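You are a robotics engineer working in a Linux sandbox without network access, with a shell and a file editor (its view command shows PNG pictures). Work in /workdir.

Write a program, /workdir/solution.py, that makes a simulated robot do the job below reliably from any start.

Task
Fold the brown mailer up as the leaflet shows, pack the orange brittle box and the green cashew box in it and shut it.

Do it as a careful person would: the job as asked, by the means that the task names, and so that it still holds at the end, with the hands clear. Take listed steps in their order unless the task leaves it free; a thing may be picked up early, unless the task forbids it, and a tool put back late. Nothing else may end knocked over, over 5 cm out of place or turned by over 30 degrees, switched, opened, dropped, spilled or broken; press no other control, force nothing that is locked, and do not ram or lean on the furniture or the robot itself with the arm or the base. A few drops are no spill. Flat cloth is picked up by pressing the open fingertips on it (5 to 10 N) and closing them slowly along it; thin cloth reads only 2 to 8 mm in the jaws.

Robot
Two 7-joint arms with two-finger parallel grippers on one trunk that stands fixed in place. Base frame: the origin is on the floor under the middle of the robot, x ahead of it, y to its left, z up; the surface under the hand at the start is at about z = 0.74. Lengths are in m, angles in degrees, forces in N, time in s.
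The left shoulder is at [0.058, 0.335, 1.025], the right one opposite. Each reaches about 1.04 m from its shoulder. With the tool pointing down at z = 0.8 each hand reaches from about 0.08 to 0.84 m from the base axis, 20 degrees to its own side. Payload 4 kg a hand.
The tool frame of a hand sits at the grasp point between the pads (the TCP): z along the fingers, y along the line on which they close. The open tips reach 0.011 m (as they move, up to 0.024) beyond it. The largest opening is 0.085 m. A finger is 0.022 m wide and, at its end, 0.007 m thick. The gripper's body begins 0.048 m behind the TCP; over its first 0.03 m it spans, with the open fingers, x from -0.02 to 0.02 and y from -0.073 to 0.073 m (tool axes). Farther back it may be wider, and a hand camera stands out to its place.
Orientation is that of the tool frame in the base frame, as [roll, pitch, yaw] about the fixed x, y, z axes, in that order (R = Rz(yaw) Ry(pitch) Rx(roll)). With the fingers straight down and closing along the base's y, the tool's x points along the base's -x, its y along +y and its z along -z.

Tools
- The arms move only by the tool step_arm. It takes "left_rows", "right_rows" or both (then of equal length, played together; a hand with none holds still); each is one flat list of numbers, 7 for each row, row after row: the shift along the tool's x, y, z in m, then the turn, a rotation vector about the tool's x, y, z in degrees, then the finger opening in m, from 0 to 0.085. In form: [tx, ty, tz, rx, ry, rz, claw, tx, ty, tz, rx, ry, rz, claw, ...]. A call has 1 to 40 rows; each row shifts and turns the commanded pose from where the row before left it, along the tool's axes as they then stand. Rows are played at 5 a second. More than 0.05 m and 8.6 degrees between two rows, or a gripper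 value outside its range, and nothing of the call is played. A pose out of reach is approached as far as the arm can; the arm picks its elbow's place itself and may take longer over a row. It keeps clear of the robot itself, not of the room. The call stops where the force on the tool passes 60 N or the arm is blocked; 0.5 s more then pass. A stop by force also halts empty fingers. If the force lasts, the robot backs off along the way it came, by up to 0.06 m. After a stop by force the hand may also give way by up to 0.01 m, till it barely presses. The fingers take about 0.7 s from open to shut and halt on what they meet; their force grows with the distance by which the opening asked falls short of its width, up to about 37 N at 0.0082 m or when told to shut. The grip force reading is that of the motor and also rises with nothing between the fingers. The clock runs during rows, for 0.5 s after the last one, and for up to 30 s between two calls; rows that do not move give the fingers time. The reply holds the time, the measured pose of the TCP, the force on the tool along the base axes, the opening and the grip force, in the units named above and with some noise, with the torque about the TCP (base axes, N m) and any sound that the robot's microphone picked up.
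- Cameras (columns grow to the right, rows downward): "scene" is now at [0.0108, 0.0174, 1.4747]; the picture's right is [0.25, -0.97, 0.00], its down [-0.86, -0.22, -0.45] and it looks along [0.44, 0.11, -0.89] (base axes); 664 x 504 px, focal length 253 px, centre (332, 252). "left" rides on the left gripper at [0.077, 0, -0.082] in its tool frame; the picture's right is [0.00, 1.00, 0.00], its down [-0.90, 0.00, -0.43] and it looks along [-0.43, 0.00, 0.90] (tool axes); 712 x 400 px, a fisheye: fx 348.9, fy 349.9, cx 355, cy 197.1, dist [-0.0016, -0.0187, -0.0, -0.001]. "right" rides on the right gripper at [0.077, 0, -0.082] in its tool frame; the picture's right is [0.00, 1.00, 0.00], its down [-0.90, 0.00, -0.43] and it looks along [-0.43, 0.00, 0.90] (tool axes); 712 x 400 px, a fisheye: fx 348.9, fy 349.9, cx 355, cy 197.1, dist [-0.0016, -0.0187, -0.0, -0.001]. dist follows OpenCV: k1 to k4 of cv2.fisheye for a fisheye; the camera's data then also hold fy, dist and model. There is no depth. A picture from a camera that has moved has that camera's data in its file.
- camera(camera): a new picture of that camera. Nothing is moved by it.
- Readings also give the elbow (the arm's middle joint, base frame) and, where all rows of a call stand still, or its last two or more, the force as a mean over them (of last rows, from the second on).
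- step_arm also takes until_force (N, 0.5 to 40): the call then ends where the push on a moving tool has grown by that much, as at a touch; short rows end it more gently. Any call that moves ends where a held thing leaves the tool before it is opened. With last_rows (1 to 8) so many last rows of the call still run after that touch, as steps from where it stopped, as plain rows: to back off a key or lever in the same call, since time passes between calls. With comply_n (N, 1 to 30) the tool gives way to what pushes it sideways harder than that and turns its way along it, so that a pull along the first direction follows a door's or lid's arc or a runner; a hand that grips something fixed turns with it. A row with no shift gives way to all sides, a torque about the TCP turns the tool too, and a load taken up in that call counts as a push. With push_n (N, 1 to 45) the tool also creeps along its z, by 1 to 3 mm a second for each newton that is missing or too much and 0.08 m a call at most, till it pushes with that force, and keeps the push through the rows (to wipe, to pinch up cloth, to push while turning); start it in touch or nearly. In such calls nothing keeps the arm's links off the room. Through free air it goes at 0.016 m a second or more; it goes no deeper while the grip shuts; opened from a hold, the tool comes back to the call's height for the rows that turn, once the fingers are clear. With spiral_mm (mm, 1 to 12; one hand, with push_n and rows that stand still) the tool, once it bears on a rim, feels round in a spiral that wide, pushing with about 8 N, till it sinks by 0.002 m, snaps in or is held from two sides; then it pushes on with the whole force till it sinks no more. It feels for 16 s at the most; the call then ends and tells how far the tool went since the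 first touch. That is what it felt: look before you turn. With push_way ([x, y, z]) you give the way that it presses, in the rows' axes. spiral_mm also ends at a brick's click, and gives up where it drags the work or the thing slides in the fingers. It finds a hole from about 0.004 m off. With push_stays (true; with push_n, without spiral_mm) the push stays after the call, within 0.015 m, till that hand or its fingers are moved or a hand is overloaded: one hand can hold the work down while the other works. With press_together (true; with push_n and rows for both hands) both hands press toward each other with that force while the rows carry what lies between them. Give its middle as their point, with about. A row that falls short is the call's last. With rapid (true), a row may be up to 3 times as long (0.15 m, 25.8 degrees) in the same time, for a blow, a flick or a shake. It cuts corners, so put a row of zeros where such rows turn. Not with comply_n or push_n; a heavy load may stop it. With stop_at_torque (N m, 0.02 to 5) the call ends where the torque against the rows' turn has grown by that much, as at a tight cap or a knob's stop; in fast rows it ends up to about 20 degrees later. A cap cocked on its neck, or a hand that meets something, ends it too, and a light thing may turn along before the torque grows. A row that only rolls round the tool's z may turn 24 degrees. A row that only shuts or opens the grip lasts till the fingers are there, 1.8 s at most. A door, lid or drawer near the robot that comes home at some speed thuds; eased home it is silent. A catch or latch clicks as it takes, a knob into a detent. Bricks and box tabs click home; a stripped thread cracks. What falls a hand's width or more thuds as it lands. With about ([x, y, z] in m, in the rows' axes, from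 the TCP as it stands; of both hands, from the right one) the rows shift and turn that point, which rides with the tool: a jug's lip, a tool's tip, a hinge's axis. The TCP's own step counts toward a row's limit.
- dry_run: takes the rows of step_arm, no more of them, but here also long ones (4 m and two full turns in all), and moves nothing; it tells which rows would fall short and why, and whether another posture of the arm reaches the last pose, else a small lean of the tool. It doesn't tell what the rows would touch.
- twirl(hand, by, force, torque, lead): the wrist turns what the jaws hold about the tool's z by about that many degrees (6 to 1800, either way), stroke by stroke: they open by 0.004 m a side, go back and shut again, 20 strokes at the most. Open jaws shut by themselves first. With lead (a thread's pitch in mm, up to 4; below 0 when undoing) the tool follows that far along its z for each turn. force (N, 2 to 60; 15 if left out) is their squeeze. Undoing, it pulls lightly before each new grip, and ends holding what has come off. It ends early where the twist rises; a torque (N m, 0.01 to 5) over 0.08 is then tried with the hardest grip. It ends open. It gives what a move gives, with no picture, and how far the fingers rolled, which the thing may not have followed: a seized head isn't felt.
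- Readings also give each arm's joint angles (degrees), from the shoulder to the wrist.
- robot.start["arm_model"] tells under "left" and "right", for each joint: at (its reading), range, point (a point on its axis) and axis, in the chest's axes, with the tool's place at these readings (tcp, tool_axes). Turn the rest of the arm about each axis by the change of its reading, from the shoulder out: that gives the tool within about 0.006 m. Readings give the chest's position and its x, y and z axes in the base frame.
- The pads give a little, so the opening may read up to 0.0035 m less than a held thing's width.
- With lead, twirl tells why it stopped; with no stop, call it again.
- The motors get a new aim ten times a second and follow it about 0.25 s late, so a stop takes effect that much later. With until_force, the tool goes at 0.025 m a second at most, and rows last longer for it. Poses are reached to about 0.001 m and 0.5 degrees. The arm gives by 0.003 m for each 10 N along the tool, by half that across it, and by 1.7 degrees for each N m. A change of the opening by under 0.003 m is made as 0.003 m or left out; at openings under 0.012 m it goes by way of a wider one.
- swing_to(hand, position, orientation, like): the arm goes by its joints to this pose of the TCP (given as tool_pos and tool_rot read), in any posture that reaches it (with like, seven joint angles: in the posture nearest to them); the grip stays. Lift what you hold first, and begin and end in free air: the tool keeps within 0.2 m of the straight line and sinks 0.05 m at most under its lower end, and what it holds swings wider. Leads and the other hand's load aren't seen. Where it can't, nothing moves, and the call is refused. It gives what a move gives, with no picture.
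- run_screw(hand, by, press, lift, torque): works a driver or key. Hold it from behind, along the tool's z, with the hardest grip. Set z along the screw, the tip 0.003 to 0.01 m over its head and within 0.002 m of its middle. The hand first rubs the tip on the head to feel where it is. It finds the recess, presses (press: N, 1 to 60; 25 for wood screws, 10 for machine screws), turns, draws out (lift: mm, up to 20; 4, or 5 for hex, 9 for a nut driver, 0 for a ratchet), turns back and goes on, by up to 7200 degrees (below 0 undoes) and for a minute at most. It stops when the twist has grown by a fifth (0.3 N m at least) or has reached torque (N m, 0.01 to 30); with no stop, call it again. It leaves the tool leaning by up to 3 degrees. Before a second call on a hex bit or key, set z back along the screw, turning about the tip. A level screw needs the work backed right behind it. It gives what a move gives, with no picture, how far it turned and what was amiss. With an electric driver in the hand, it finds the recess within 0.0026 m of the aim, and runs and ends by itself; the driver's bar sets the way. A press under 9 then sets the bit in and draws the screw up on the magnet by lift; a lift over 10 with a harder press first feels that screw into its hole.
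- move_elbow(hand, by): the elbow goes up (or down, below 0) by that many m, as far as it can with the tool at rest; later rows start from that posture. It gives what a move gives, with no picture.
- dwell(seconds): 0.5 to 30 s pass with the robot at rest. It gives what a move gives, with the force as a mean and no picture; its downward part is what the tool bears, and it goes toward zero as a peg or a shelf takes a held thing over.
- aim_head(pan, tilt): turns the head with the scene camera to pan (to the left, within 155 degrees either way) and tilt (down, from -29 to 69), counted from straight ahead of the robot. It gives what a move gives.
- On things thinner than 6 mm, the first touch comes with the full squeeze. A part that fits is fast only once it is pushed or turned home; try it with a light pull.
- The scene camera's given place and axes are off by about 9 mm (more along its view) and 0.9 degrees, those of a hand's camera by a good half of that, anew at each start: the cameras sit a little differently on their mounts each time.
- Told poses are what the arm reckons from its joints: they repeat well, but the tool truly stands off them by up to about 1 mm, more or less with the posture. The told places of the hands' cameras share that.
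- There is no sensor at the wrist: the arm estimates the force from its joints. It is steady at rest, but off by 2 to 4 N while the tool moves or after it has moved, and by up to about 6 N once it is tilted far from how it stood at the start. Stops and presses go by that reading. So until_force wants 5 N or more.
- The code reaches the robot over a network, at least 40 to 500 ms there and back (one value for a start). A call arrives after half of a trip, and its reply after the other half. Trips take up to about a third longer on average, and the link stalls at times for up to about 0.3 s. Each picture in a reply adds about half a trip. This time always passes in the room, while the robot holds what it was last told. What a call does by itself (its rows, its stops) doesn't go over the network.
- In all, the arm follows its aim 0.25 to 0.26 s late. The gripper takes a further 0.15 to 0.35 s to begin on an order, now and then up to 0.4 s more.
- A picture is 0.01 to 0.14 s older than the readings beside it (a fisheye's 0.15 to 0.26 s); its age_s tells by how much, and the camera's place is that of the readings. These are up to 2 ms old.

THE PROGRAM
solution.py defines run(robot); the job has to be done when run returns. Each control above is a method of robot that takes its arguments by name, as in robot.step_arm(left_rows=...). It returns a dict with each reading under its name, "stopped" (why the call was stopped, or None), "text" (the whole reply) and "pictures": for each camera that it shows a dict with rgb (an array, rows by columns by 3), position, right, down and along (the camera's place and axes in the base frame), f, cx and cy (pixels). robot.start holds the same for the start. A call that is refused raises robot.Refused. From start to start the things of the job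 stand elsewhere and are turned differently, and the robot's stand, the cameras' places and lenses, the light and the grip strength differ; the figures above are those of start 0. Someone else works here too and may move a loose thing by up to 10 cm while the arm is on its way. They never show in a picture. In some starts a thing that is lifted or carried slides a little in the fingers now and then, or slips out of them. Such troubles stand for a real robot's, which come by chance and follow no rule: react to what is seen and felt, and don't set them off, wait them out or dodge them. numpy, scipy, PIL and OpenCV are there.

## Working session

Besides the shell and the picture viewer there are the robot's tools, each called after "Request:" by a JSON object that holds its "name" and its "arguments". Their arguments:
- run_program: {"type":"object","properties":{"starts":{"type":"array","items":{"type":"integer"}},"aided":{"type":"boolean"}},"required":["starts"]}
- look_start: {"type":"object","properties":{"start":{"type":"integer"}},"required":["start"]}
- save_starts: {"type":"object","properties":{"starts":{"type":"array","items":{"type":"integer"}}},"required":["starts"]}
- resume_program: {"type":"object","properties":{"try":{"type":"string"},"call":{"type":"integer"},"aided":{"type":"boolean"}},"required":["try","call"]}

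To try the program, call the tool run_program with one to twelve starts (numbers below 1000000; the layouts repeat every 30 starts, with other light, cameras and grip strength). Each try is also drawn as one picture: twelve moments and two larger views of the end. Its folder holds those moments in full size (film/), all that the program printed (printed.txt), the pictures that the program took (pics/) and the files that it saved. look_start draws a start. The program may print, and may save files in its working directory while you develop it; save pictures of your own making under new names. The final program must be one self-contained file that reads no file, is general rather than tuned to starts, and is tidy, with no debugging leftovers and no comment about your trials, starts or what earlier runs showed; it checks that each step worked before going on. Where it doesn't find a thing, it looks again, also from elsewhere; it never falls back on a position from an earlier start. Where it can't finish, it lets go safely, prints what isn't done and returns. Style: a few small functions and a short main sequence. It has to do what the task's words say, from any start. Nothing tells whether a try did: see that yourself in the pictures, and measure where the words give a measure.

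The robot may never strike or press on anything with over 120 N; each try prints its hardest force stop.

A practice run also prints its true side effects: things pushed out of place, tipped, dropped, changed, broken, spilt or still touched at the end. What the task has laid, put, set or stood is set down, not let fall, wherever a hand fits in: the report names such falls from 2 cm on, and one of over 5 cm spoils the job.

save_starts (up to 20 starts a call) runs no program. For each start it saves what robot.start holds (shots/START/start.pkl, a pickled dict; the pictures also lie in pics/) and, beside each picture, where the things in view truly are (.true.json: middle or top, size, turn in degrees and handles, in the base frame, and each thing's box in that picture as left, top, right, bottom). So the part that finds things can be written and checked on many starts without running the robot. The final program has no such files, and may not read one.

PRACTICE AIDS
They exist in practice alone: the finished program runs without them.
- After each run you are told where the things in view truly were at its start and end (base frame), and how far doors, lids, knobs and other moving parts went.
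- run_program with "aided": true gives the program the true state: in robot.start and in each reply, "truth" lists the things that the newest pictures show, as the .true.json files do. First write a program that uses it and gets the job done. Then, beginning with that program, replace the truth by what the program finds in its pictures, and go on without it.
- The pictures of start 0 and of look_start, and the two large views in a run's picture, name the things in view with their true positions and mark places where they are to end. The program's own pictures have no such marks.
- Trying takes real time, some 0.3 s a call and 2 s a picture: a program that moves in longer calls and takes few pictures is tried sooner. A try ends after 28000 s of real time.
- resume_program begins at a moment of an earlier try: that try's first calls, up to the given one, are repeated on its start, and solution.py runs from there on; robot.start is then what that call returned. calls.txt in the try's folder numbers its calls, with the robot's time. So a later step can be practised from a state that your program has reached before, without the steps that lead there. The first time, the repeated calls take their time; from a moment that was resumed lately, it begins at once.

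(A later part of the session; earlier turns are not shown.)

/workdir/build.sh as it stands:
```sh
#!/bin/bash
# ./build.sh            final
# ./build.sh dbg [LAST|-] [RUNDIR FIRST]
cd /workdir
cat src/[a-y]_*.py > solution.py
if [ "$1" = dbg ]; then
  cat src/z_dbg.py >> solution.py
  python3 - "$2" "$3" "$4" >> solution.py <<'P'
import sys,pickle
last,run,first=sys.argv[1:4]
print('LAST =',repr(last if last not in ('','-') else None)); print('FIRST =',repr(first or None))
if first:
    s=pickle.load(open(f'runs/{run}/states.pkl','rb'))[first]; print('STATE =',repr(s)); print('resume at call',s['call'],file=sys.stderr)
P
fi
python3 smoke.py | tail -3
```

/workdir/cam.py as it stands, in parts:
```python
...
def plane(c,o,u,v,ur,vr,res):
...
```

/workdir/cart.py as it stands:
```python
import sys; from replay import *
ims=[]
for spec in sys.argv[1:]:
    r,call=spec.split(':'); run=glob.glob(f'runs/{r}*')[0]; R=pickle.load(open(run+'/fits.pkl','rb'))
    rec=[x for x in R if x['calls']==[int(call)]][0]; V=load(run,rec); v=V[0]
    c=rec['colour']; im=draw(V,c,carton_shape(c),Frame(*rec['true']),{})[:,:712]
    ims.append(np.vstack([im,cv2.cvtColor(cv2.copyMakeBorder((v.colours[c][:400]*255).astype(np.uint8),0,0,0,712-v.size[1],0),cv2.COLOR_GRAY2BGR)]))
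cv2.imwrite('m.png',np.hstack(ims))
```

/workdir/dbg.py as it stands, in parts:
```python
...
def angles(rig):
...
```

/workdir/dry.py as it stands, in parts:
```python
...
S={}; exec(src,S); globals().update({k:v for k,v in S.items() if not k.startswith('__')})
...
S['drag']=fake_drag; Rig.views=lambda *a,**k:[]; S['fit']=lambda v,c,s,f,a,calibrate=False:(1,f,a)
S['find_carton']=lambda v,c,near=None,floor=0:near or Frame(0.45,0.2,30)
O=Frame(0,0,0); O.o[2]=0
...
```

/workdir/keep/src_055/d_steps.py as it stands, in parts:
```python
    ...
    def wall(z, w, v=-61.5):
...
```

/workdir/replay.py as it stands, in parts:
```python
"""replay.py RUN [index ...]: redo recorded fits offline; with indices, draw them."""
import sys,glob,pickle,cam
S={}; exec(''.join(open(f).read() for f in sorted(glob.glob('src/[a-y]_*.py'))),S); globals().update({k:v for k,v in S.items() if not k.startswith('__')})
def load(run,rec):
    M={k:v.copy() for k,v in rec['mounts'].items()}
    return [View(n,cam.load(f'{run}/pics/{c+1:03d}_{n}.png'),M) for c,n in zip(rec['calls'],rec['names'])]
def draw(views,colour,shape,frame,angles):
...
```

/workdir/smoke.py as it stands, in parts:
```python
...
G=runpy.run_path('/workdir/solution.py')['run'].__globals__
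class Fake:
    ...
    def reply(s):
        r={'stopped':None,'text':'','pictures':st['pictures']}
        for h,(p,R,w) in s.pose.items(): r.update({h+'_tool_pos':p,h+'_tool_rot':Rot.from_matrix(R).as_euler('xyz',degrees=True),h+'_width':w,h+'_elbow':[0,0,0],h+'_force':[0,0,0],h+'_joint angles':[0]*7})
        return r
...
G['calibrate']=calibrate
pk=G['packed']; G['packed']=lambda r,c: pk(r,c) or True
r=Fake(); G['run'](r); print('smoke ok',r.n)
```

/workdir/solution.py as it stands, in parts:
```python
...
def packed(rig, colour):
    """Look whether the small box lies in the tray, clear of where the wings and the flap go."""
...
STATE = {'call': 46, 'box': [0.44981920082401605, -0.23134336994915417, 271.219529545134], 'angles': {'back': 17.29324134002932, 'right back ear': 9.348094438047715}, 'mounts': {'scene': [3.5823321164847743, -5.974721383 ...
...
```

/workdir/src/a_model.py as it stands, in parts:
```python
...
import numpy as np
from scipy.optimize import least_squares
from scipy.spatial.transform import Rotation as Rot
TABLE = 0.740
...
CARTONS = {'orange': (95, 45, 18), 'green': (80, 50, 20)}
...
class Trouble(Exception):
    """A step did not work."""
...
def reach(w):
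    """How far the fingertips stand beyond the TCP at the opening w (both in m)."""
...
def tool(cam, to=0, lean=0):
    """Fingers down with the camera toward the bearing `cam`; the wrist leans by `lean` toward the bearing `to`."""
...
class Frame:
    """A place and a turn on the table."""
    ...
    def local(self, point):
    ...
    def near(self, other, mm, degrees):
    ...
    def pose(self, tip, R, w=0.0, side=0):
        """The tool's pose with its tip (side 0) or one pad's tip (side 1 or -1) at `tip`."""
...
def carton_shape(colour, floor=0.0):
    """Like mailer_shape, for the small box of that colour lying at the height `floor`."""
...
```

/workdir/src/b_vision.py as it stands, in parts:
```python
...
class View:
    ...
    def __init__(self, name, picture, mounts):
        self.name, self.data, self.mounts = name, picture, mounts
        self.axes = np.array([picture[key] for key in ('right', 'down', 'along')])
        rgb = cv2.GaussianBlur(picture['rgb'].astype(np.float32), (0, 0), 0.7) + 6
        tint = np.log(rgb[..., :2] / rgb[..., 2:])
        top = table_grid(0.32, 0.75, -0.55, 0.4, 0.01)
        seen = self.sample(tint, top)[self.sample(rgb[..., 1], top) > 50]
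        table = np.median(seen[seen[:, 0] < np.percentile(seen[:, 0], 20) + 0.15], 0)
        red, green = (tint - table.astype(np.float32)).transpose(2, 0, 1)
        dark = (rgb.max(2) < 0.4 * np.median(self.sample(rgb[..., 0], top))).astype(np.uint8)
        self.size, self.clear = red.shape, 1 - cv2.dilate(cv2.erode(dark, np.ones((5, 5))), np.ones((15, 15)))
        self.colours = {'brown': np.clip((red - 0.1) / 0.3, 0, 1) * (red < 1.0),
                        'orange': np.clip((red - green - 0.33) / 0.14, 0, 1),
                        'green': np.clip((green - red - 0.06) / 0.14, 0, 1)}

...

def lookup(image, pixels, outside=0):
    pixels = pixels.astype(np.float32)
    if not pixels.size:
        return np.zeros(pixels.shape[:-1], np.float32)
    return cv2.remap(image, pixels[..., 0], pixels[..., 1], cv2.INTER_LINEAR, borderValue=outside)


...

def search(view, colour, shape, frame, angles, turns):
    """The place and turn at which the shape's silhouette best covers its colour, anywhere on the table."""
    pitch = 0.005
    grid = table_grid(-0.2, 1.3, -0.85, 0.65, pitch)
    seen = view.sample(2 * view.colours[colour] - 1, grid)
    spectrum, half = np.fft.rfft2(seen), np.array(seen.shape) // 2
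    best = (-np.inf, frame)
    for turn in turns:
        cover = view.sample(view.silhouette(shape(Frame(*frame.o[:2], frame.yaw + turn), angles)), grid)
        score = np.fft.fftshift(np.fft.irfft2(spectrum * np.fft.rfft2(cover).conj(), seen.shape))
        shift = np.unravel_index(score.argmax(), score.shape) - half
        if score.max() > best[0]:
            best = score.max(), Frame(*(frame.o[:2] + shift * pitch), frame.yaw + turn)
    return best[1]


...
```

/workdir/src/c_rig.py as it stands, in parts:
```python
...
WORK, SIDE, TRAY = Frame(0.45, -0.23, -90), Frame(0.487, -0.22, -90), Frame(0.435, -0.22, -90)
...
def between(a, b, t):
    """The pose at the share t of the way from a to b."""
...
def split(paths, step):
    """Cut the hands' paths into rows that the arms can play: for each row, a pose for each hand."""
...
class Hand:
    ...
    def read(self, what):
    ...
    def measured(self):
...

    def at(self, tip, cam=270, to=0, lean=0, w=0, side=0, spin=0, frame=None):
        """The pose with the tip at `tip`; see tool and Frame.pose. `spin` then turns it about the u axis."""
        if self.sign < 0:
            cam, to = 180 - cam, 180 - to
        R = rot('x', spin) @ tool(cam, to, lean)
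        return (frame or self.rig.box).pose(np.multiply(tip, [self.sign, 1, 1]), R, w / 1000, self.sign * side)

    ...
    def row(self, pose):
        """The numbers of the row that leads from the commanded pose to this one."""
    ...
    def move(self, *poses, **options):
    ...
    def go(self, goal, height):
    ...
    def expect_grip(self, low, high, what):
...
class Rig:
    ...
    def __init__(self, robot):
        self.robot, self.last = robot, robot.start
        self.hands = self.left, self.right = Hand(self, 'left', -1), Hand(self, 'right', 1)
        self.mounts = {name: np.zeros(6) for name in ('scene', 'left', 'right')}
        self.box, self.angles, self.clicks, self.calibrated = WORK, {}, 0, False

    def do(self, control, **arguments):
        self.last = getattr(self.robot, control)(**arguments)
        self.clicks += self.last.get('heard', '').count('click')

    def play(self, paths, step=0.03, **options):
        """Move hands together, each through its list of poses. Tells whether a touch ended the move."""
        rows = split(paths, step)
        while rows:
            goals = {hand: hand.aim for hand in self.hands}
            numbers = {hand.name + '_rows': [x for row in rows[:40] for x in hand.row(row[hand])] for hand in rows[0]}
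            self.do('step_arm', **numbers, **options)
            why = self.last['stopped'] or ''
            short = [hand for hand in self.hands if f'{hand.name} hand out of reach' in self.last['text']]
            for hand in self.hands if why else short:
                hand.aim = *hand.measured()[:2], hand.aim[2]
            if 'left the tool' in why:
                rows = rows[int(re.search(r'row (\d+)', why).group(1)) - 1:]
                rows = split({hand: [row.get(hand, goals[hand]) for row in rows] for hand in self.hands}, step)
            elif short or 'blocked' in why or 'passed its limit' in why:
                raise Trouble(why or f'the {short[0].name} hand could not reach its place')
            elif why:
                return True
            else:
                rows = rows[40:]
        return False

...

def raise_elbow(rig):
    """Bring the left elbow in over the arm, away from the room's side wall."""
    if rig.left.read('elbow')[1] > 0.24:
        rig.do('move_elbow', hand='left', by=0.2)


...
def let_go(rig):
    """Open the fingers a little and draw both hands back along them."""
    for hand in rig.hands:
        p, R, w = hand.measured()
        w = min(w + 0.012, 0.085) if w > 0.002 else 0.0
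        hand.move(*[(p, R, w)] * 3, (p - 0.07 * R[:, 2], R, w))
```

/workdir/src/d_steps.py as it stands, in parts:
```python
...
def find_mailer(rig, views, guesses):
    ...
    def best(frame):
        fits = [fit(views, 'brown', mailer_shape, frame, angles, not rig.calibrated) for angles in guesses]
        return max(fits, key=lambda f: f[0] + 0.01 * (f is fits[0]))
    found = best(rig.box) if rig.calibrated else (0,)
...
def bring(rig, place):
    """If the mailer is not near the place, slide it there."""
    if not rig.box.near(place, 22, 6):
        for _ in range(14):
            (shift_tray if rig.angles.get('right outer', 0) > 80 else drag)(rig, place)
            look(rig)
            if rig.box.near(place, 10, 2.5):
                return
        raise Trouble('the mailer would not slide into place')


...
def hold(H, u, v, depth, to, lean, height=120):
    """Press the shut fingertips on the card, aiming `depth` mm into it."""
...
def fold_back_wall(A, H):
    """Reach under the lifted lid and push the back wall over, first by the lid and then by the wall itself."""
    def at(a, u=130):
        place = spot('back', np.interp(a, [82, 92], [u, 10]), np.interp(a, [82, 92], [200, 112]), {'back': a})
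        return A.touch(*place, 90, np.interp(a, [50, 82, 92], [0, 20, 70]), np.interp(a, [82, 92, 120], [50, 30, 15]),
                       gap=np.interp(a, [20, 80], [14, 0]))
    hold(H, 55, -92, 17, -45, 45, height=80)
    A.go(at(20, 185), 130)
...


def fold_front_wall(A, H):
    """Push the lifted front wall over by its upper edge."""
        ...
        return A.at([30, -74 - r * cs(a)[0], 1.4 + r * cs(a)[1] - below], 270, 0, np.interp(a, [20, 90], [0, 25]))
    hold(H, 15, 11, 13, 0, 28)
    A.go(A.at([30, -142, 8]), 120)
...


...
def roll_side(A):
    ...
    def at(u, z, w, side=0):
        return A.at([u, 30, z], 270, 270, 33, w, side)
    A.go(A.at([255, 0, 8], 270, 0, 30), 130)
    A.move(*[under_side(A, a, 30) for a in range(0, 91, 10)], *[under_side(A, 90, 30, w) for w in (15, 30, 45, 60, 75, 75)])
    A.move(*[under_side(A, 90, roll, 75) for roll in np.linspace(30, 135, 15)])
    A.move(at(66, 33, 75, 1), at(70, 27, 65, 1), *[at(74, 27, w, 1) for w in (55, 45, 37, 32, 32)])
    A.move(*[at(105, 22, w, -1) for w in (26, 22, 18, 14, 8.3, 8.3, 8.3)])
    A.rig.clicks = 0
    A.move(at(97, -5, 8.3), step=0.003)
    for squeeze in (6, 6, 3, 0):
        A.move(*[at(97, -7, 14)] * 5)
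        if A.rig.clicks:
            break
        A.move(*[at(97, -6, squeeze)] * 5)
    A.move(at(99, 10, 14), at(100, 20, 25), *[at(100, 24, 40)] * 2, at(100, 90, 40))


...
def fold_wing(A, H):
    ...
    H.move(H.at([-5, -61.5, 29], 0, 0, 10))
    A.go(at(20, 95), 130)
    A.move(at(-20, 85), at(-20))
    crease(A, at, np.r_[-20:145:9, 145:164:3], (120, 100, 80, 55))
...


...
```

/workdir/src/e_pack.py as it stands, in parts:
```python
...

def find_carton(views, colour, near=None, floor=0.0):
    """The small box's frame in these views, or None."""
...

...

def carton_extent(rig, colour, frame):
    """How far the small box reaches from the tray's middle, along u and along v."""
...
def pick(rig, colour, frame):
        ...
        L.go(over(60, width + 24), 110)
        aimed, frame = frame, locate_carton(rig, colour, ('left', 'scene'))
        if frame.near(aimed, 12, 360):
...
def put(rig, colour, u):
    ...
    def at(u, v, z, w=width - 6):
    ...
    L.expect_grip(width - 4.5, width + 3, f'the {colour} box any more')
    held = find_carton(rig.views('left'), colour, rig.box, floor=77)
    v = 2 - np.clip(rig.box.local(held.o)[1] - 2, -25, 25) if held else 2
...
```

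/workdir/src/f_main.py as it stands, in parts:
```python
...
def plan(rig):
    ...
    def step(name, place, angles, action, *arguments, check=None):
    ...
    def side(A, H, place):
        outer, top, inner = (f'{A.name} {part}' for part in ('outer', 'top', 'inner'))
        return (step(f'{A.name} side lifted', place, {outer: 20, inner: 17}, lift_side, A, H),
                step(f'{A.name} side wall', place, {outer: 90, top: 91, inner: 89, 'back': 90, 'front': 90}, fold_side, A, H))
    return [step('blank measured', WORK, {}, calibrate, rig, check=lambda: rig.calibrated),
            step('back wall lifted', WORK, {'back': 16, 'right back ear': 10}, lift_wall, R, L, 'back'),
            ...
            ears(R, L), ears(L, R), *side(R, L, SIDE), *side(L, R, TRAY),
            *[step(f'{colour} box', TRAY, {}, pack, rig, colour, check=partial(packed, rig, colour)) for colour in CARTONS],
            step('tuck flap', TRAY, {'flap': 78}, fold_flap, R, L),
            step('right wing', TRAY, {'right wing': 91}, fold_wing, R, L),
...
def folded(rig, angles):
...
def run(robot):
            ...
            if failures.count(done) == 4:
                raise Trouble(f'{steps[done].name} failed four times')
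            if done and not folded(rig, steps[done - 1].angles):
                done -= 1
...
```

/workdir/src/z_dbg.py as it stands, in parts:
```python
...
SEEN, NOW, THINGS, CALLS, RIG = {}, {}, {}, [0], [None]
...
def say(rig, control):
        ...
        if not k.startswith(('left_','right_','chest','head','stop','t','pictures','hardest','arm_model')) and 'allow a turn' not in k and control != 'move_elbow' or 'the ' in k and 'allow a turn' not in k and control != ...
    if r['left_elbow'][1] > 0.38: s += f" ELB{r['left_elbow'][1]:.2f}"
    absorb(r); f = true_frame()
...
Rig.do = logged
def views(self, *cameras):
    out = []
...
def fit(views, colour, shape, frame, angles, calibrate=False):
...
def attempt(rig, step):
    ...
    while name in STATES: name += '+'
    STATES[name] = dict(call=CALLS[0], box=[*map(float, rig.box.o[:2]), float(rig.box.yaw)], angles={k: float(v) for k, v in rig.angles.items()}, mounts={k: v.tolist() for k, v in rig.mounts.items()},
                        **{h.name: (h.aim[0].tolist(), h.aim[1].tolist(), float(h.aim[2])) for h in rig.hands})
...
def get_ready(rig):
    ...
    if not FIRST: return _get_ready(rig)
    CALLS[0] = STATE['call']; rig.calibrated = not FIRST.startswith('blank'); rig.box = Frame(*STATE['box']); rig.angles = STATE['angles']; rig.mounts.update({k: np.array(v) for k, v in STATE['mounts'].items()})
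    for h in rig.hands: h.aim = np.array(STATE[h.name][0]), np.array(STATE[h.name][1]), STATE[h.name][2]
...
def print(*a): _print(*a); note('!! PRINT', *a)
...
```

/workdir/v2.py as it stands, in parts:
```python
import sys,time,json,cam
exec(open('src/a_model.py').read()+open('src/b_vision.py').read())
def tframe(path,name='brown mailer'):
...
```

```bash
cd /workdir && python3 - <<'E'
s=open('replay.py').read()
s=s.replace("def load(run,rec):","""def pic(run,call):
    calls=[int(l.split()[0]) for l in open(run+'/calls.txt') if l.split()[-1]=='camera']
    pics=sorted(glob.glob(run+'/pics/*.png'),key=lambda p:int(p.split('/')[-1].split('_')[0]))
    return pics[calls.index(call)-len(calls)]
def load(run,rec):""").replace("cam.load(f'{run}/pics/{c+1:03d}_{n}.png')","cam.load(pic(run,c))")
open('replay.py','w').write(s)
E
python3 cart.py 057_start18:188 057_start18:231 057_start24:227
```

```text
(no output)
```

View /workdir/m.png

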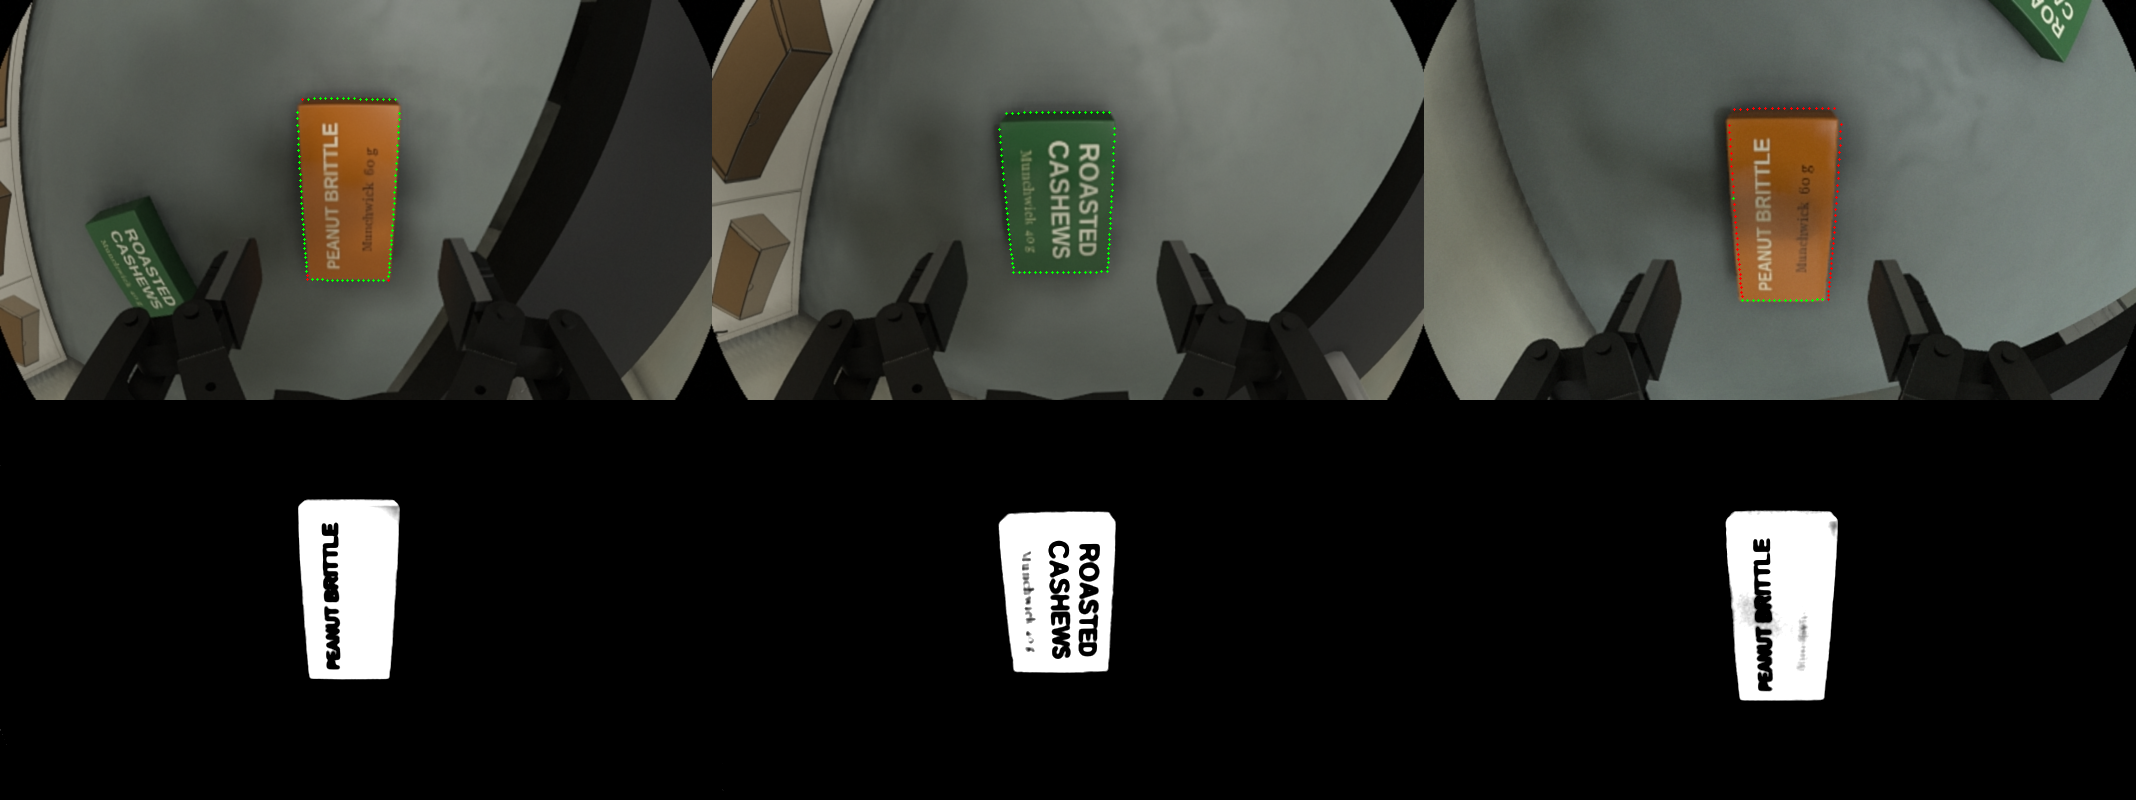

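```bash
cd /workdir && cat > room3.py <<'E'
import cv2,numpy as np,cam
ims=[]
for i in range(30):
    c=cam.load(f'shots/{i}/pics/000_scene.png')
    im=cam.plane(c,(0,0,0.74),(0,-1,0),(1,0,0),(-0.68,-0.33),(0.2,0.62),0.002)[:,:,::-1].copy()
    for y in (0.44,0.5): cv2.line(im,(int((0.68-y)/0.002),0),(int((0.68-y)/0.002),400),(255,0,0),1)
    cv2.putText(im,str(i),(3,15),0,0.55,(0,255,255),2); ims.append(im[:200,:170])
cv2.imwrite('m.png',np.vstack([np.hstack(ims[r*10:r*10+10]) for r in range(3)]))
E
python3 room3.py
```

```text
(no output)
```

View /workdir/m.png

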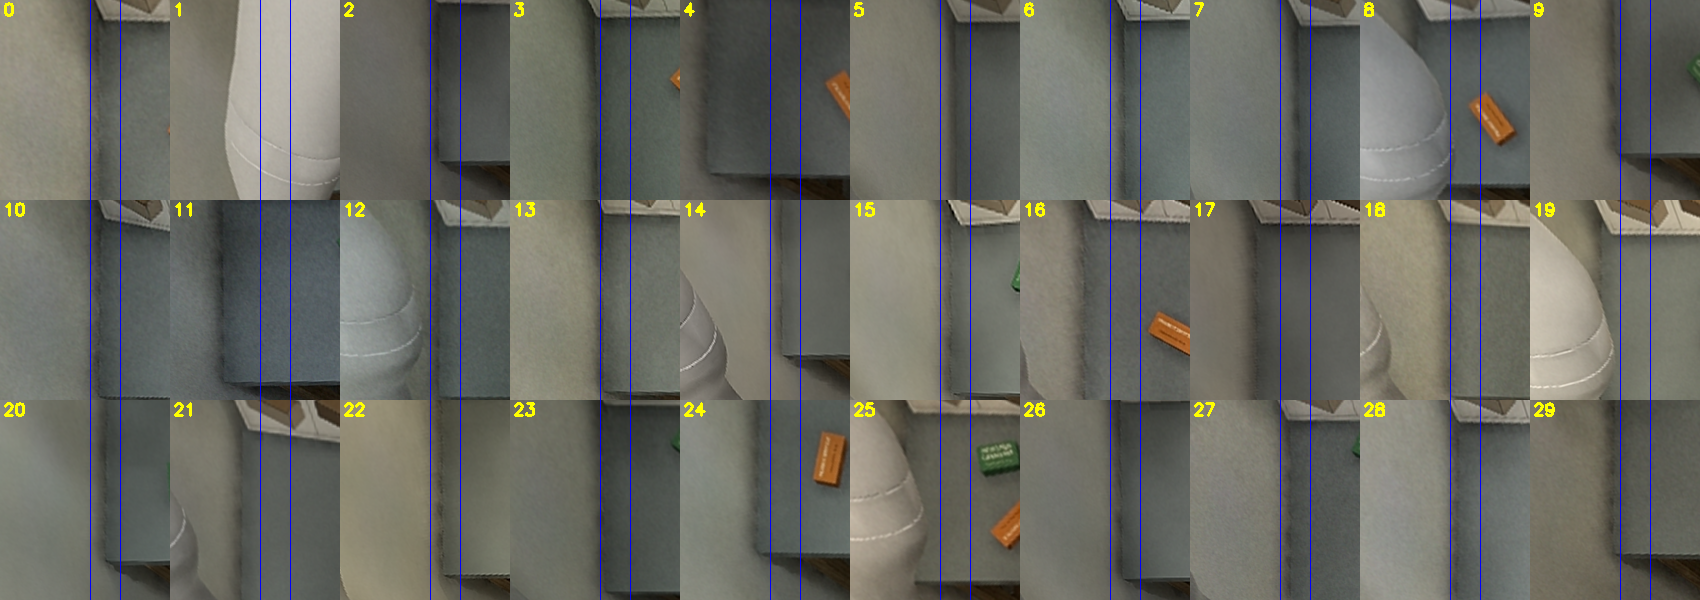

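```bash
cd /workdir
python3 - <<'E'
def sub(f,a,b):
    s=open(f).read(); assert s.count(a)==1,(f,a,s.count(a)); open(f,'w').write(s.replace(a,b))
A,B,C,D,P,M='src/a_model.py','src/b_vision.py','src/c_rig.py','src/d_steps.py','src/e_pack.py','src/f_main.py'
sub(A,"from scipy.optimize","from scipy import ndimage\nfrom scipy.optimize")
sub(B,"""'orange': np.clip((red - green - 0.33) / 0.14, 0, 1),""","""'orange': without_print(np.clip((red - green - 0.33) / 0.14, 0, 1)),""")
sub(B,"""'green': np.clip((green - red - 0.06) / 0.14, 0, 1)}""","""'green': without_print(np.clip((green - red - 0.06) / 0.14, 0, 1))}""")
sub(B,"def lookup(",'''def without_print(colour):
    """A colour's map with the holes filled that lettering leaves in it."""
    return np.maximum(colour, ndimage.binary_erosion(ndimage.binary_fill_holes(colour > 0.5), iterations=2))


def lookup(''')
sub(B,"def search(view, colour, shape, frame, angles, turns):","def search(view, colour, shape, frame, angles, turns, height=0.0):")
sub(B,"-0.85, 0.65, pitch)","-0.85, 0.65, pitch, height / 1000)")
s=open(C).read()
i,j=s.index("        rows = split(paths, step)"),s.index("    def views(")
s=s[:i]+'''        rows, self.busy, jolts = split(paths, step), list(paths), 0
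        while rows:
            goals = {hand: hand.aim for hand in self.hands}
            numbers = {hand.name + '_rows': [x for row in rows[:40] for x in hand.row(row[hand])] for hand in rows[0]}
            self.do('step_arm', **numbers, **options)
            why = self.last['stopped'] or ''
            short = 'hand out of reach' in self.last['text']
            for hand in self.hands if why else rows[0] if short else ():
                hand.aim = *hand.measured()[:2], hand.aim[2]
            overloaded = 'blocked' in why or 'passed its limit' in why
            jolts += overloaded
            holder = any(f'({hand.name} hand)' in why for hand in self.hands if hand not in paths)
            if 'left the tool' in why or overloaded and holder and jolts < 3:
                rows = rows[max(int((re.findall(r'row (\\d+)', why) or [len(rows[:40])])[0]) - 1, 0):]
                rows = split({hand: [row.get(hand, goals[hand]) for row in rows] for hand in self.hands}, step)
            elif short or overloaded:
                raise Trouble(why or 'a hand could not reach its place')
            elif why:
                return True
            else:
                rows = rows[40:]
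        return False

'''+s[j:]
s=s.replace("self.box, self.angles, self.clicks, self.calibrated = WORK, {}, 0, False","self.box, self.angles, self.calibrated = WORK, {}, False\n        self.busy, self.locked = [], set()")
s=s.replace("        self.clicks += self.last.get('heard', '').count('click')\n","")
s=s.replace('''def raise_elbow(rig):
    """Bring the left elbow in over the arm, away from the room's side wall."""
    if rig.left.read('elbow')[1] > 0.24:''','''def raise_elbow(rig, beyond=0.24):
    """Bring the left elbow in over the arm, away from the room's side wall."""
    if rig.left.read('elbow')[1] > beyond:''')
s=s.replace('''    """Open the fingers a little and draw both hands back along them."""
    for hand in rig.hands:''','''    """Open the fingers a little and draw the hands back along them, the one that was moving first."""
    for hand in sorted(rig.hands, key=lambda hand: hand not in rig.busy):''')
open(C,'w').write(s)
sub(D,"0.01 * (f is fits[0])","0.02 * (f is fits[0])")
sub(D,"hold(H, 55, -92, 17, -45, 45, height=80)","hold(H, 55, -92, 12, -45, 45, height=80)")
sub(D,"hold(H, 15, 11, 13, 0, 28)","hold(H, 15, 11, 17, 0, 28)")
sub(D,'''    A.move(*[at(105, 22, w, -1) for w in (26, 22, 18, 14, 8.3, 8.3, 8.3)])
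    A.rig.clicks = 0
    A.move(at(97, -5, 8.3), step=0.003)
    for squeeze in (6, 6, 3, 0):
        A.move(*[at(97, -7, 14)] * 5)
        if A.rig.clicks:
            break
        A.move(*[at(97, -6, squeeze)] * 5)
''','''    press(*[at(105, 22, w, -1) for w in (26, 22, 18, 14, 8.3, 8.3, 8.3)])
    press(at(97, -5, 8.3), step=0.003)
    for squeeze in (6, 6, 3, 0):
        press(*[at(97, -7, 14)] * 5)
        if A in A.rig.locked:
            break
        press(*[at(97, -6, squeeze)] * 5)
''')
sub(D,'''        return A.at([u, 30, z], 270, 270, 33, w, side)
''','''        return A.at([u, 30, z], 270, 270, 33, w, side)

    def press(*poses, **options):
        A.rig.heard = ''
        A.move(*poses, **options)
        if 'click' in A.rig.heard:
            A.rig.locked.add(A)
''')
sub(C,"        self.last = getattr(self.robot, control)(**arguments)\n","        self.last = getattr(self.robot, control)(**arguments)\n        self.heard += self.last.get('heard', '')\n")
sub(C,"self.busy, self.locked = [], set()","self.busy, self.locked, self.heard = [], set(), ''")
sub(D,"(shift_tray if rig.angles.get('right outer', 0) > 80 else drag)","(shift_tray if rig.locked else drag)")
sub(D,'''    A.go(at(20, 95), 130)
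''','''    for pose in (between(A.aim, at(20, 95), 0.5), at(20, 95)):
        A.go(pose, 130)
        raise_elbow(A.rig, 0.3)
''')
sub(M,'''        return (step(f'{A.name} side lifted', place, {outer: 20, inner: 17}, lift_side, A, H),
                step(f'{A.name} side wall', place, {outer: 90, top: 91, inner: 89, 'back': 90, 'front': 90}, fold_side, A, H))''','''        return (step(f'{A.name} side lifted', place, {outer: 20, inner: 17}, lift_side, A, H),
                step(f'{A.name} side wall', place, {outer: 90, top: 91, inner: 89, 'back': 90, 'front': 90},
                     fold_side, A, H, check=lambda: A in rig.locked and folded(rig, {outer: 90})))''')
sub(M,"if done and not folded(rig, steps[done - 1].angles):","if done and not steps[done - 1].check():")
s=open(P).read()
i,j=s.index("def find_carton("),s.index("def carton_extent(")
s=s[:i]+'''def find_carton(rig, camera, colour, floor=0.0):
    """The small box's frame in a new picture, or None."""
    view, = rig.views(camera)
    shape, eye, along = carton_shape(colour, floor), np.array(view.data['position']), view.axes[2]
    frame = Frame(*(eye + along * (TABLE + floor / 1000 - eye[2]) / along[2])[:2], 0)
    for _ in range(2):
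        frame = search(view, colour, shape, frame, {}, range(0, 180, 15), floor + CARTONS[colour][2])
    share, frame, _ = fit([view], colour, shape, frame, {})
    return frame if share > 0.5 else None


def locate_carton(rig, colour):
    """Look for a small box with the head; in or near the tray, or where the head misses it, from above."""
    frame = find_carton(rig, 'scene', colour)
    if frame and not frame.near(rig.box, 200, 360):
        return frame
    for place in ((0, -5, 150), (190, -20, 200), (380, -30, 270), (520, -30, 270), (-190, -80, 200)):
        rig.left.go(rig.left.at(place), place[2])
        frame = find_carton(rig, 'left', colour) or place[0] and find_carton(rig, 'scene', colour)
        if frame:
            return frame
    raise Trouble(f'the {colour} box was not found')


'''+s[j:]
s=s.replace("locate_carton(rig, colour, ('left', 'scene'))","find_carton(rig, 'left', colour) or locate_carton(rig, colour)")
s=s.replace("find_carton(rig.views('left'), colour, rig.box, floor=77)","find_carton(rig, 'left', colour, floor=77)")
open(P,'w').write(s)
s=open('src/z_dbg.py').read()
s=s.replace("rig.box = Frame(*STATE['box']);","rig.box = Frame(*STATE['box']); rig.locked = {h for h in rig.hands if STATE['angles'].get(h.name + ' outer', 0) > 80};")
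open('src/z_dbg.py','w').write(s)
s=open('smoke.py').read()
s=s.replace("r={'stopped':None,'text':'',","r={'stopped':None,'text':'','heard':'click',")
open('smoke.py','w').write(s)
s=open('dry.py').read()
s=s.replace("lambda v,c,near=None,floor=0:near or Frame(0.45,0.2,30)","lambda r,v,c,floor=0:r.box if floor else Frame(0.45,0.2,30)")
open('dry.py','w').write(s)
E
cat > cart2.py <<'E'
import sys,types; from replay import *
for run in sorted(glob.glob(f'runs/{sys.argv[1]}*')):
    for rec in pickle.load(open(run+'/fits.pkl','rb')):
        if rec['colour']=='brown' or not rec['true']: continue
        V=load(run,rec); rig=types.SimpleNamespace(views=lambda c:V)
        floor=77 if V[0].name=='left' and abs(V[0].data['position'][2]-0.74-0.185)<0.012 and V[0].data['position'][1]<-0.1 else 0
        sh=[]; f0=S['fit']
        def fit_(*a,**k): o=f0(*a,**k); sh.append(o[0]); return o
        S['fit']=fit_; f=find_carton(rig,V[0].name,rec['colour'],floor); S['fit']=f0
        t=Frame(*rec['true'])
        print(run[5:],rec['calls'],V[0].name,rec['colour'],floor,f'{sh[0]:.2f}',f and (t.local(f.o)[:2].round(),round((f.yaw-t.yaw+90)%180-90,1)))
E
python3 cart2.py 057; ./build.sh dbg
```

```text
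057_start18 [186] scene orange 0 0.97 (array([-3., -1.]), np.float64(0.5))
057_start18 [188] left orange 0 0.98 (array([-0., -0.]), np.float64(0.5))
057_start18 [189] scene orange 0 0.51 (array([-3., -1.]), np.float64(1.2))
057_start18 [191] left orange 0 0.97 (array([-4., -2.]), np.float64(-1.5))
057_start18 [197] left orange 77 0.69 (array([ 1., -0.]), np.float64(0.9))
057_start18 [208] scene orange 0 0.93 (array([-8., -1.]), np.float64(0.7))
057_start18 [209] scene orange 0 0.94 (array([-8., -1.]), np.float64(0.6))
057_start18 [218] scene orange 0 0.76 (array([-16.,  -2.]), np.float64(-0.2))
057_start18 [219] scene orange 0 0.80 (array([-8., -1.]), np.float64(0.2))
057_start18 [228] scene orange 0 0.73 (array([-4., -1.]), np.float64(1.3))
057_start18 [229] scene green 0 1.00 (array([3., 1.]), np.float64(-0.9))
057_start18 [231] left green 0 1.00 (array([-0.,  0.]), np.float64(0.3))
057_start18 [232] scene green 0 0.93 (array([3., 0.]), np.float64(0.3))
057_start18 [238] left green 77 0.49 None
057_start18 [247] scene green 0 0.74 (array([ 9., -1.]), np.float64(-3.2))
057_start24 [225] scene orange 0 1.00 (array([-1.,  4.]), np.float64(-0.3))
057_start24 [227] left orange 0 0.98 (array([-1.,  2.]), np.float64(-0.2))
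057_start24 [228] scene orange 0 1.00 (array([0., 6.]), np.float64(1.5))
057_start24 [234] left orange 77 0.67 (array([ 1., -0.]), np.float64(0.5))
057_start24 [245] scene orange 0 0.81 (array([-8., -0.]), np.float64(-0.3))
057_start24 [246] scene green 0 1.00 (array([3., 2.]), np.float64(0.5))
057_start24 [248] left green 0 1.00 (array([-0.,  0.]), np.float64(0.2))
057_start24 [249] scene green 0 1.00 (array([4., 2.]), np.float64(0.3))
057_start24 [255] left green 77 0.67 (array([0., 0.]), np.float64(0.4))
057_start24 [264] scene green 0 0.65 (array([11., -2.]), np.float64(-2.3))
The mailer is folded, packed and shut.
smoke ok 186
```

```bash
cd /workdir && cat > src/e_pack.py <<'E'


# ---------------------------------------------------------------- packing

def find_carton(rig, camera, colour, floors=(0,)):
    """The small box's frame in a new picture, or None; it lies at one of the heights in `floors`."""
    view, = rig.views(camera)
    eye, along, fits = np.array(view.data['position']), view.axes[2], []
    for floor in floors:
        shape = carton_shape(colour, floor)
        frame = Frame(*(eye + along * (TABLE + floor / 1000 - eye[2]) / along[2])[:2], 0)
        for _ in range(2):
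            frame = search(view, colour, shape, frame, {}, range(0, 180, 15), floor + CARTONS[colour][2])
        fits.append(fit([view], colour, shape, frame, {}))
    share, frame, _ = max(fits, key=lambda f: f[0])
    return frame if share > 0.5 else None


def find_from_above(rig, colour, place):
    rig.left.go(rig.left.at(place), place[2])
    return find_carton(rig, 'left', colour, (1, 11, 21))


def locate_carton(rig, colour):
    """Look for a small box with the head; in or near the tray, or where the head misses it, with the left hand."""
    frame = find_carton(rig, 'scene', colour)
    if frame and not frame.near(rig.box, 200, 360):
        return frame
    for place in ((0, -5, 150), (190, -20, 200), (380, -30, 270), (520, -30, 270), (330, -130, 200)):
        frame = find_from_above(rig, colour, place)
        if frame:
            return frame
    raise Trouble(f'the {colour} box was not found')


def slide_carton(rig, colour, frame, goal):
    """Press a fingertip on a small box and slide it toward the place `goal` (u, v)."""
    L, top = rig.left, CARTONS[colour][2]
    start, goal = rig.box.local(frame.o)[:2] * [-1, 1], np.multiply(goal, [-1, 1])
    L.go(L.at([*start, 75]), 110)
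    L.move(L.at([*start, top - 5]), until_force=7)
    z = L.tip()[2] - 3
    L.move(L.at([*start, z]), L.at([*goal, z]), L.at([*goal, z + 10]), step=0.008)


def pick(rig, colour, frame):
    """Take a small box by its long sides with the left hand, after a close look at it."""
    L, width = rig.left, CARTONS[colour][1]

    def over(z, w):
        return Frame(*frame.o[:2], (frame.yaw - 190) % 180 + 190).pose([0, 0, z], tool(0), w / 1000)
    for _ in range(4):
        L.go(over(60, width + 24), 110)
        aimed, frame = frame, find_carton(rig, 'left', colour) or locate_carton(rig, colour)
        if frame.near(aimed, 12, 360):
            break
    L.go(over(30, width + 24), 0)
    if L.move(over(6, width + 24), until_force=9):
        raise Trouble(f'the fingers came down on the {colour} box')
    L.move(*[over(3, width - 6)] * 4)
    L.expect_grip(width - 4.5, width + 3, f'the {colour} box')


def put(rig, colour, u):
    """Carry the held box low to the tray and set it down inside, `u` mm to the left of the middle."""
    L, width = rig.left, CARTONS[colour][1]

    def at(u, v, z, w=width - 6):
        return L.at([u, v, z], w=w)
    L.go(at(200, -15, 35), 55)
    L.expect_grip(width - 4.5, width + 3, f'the {colour} box any more')
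    L.move(at(200, -15, 80), at(170, 0, 80), at(u, 2, 80), step=0.045)
    L.expect_grip(width - 4.5, width + 3, f'the {colour} box any more')
    held = find_carton(rig, 'left', colour, (77, 72))
    v = 2 - np.clip(rig.box.local(held.o)[1] - 2, -25, 25) if held else 2
    L.move(at(u, v, 76))
    L.move(at(u, v, 5.5), until_force=12)
    z = L.tip()[2]
    if z > 40:
        L.move(at(u, v, 85), at(u, -15, 85), at(230, -15, 85), at(230, -15, 30))
        L.move(at(230, -15, 3), until_force=12)
        raise Trouble(f'the {colour} box came down on the rim')
    L.move(*[at(u, v, z, width + 7)] * 4, at(u, v, max(z, 35), width + 7))


def pack(rig, colour):
    """Set the first box in left of the middle and push it on to the left, the second one beside it."""
    L, frame = rig.left, locate_carton(rig, colour)
    u, v, _ = rig.box.local(frame.o)
    if abs(u) < 100 and abs(v) < 62:
        slide_carton(rig, colour, frame, (np.clip(u, -30, 30), 2))
    elif abs(u) < 165 and abs(v) < 130:
        slide_carton(rig, colour, frame, (np.sign(u) * 210, v))
    else:
        pick(rig, colour, frame)
        put(rig, colour, 22 if min(rig.packed.values(), default=1) > 0 else -26)
        if not rig.packed:
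            L.move(L.at([0, 2, 35], w=20), *[L.at([-18, 2, 35])] * 3, *[L.at([u, 2, 8]) for u in (-18, -6, 6, 15)],
                   L.at([10, 2, 35]))
    frame = find_from_above(rig, colour, (0, -5, 150))
    if frame:
        rim = rig.box.local(carton_shape(colour)(frame, {})[0][0])[:, :2]
        if (np.abs(rim - [0, 2]) < [88, 59]).all():
            rig.packed[colour] = rim[:, 0].mean()
E
python3 - <<'E'
def sub(f,a,b):
    s=open(f).read(); assert s.count(a)==1,(f,a,s.count(a)); open(f,'w').write(s.replace(a,b))
C,M='src/c_rig.py','src/f_main.py'
sub(C,"    def at(self, tip, cam",'''    def tip(self):
        """Where the fingertips are on the mailer."""
        p, R, w = self.measured()
        return self.rig.box.local(p + R[:, 2] * reach(w))

    def at(self, tip, cam''')
sub(C,"self.busy, self.locked, self.heard = [], set(), ''","self.busy, self.heard, self.locked, self.packed = [], '', set(), {}")
sub(M,"""            *[step(f'{colour} box', TRAY, {}, pack, rig, colour, check=partial(packed, rig, colour)) for colour in CARTONS],
""","""            carton('orange'), carton('green'),
""")
sub(M,"    return [step('blank","""
    def carton(colour):
        return step(f'{colour} box', TRAY, {}, pack, rig, colour, check=lambda: colour in rig.packed)
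    return [step('blank""")
sub(M,"== 4:","== 5:"); sub(M,"failed four times","failed five times")
sub('smoke.py',"pk=G['packed']; G['packed']=lambda r,c: pk(r,c) or True","pk=G['pack']; G['pack']=lambda r,c: (pk(r,c),r.packed.update({c:-40}))")
sub('src/z_dbg.py',"rig.angles = STATE['angles'];","rig.angles = STATE['angles']; rig.packed = STATE.get('packed', {});")
sub('src/z_dbg.py',"dict(call=CALLS[0], box","dict(call=CALLS[0], packed={k: float(v) for k, v in rig.packed.items()}, box")
sub('src/z_dbg.py',"> 0.38: s +=","> 0.37: s +=")
sub('dry.py',"lambda r,v,c,floor=0:r.box if floor else","lambda r,v,c,floor=0:r.box if floor else")
E
sed -i 's/ELB0.4|/ELB0.4|ELB0.39|/' sm; ./build.sh dbg && python3 dry.py box wing
```

```text
The mailer is folded, packed and shut.
smoke ok 186
orange box     59 rows L/lw 3 (body 26); L/LID 0 (body 33); L/T 0 (body 29)
green box      50 rows L/lw 3 (body 26); L/LID 0 (body 33); L/T 0 (body 39)
right wing    142 rows L/F -1 (padP 43); R/LID 3 (link 90); R/T 5 (link 90); L/T 5 (link 103)
left wing     142 rows R/F -1 (padN 43); leaflet 15 (layout 10 link row 62); L/LID 4 (link 90); L/T 6 (link 90); R/T 5 (link 103)
```

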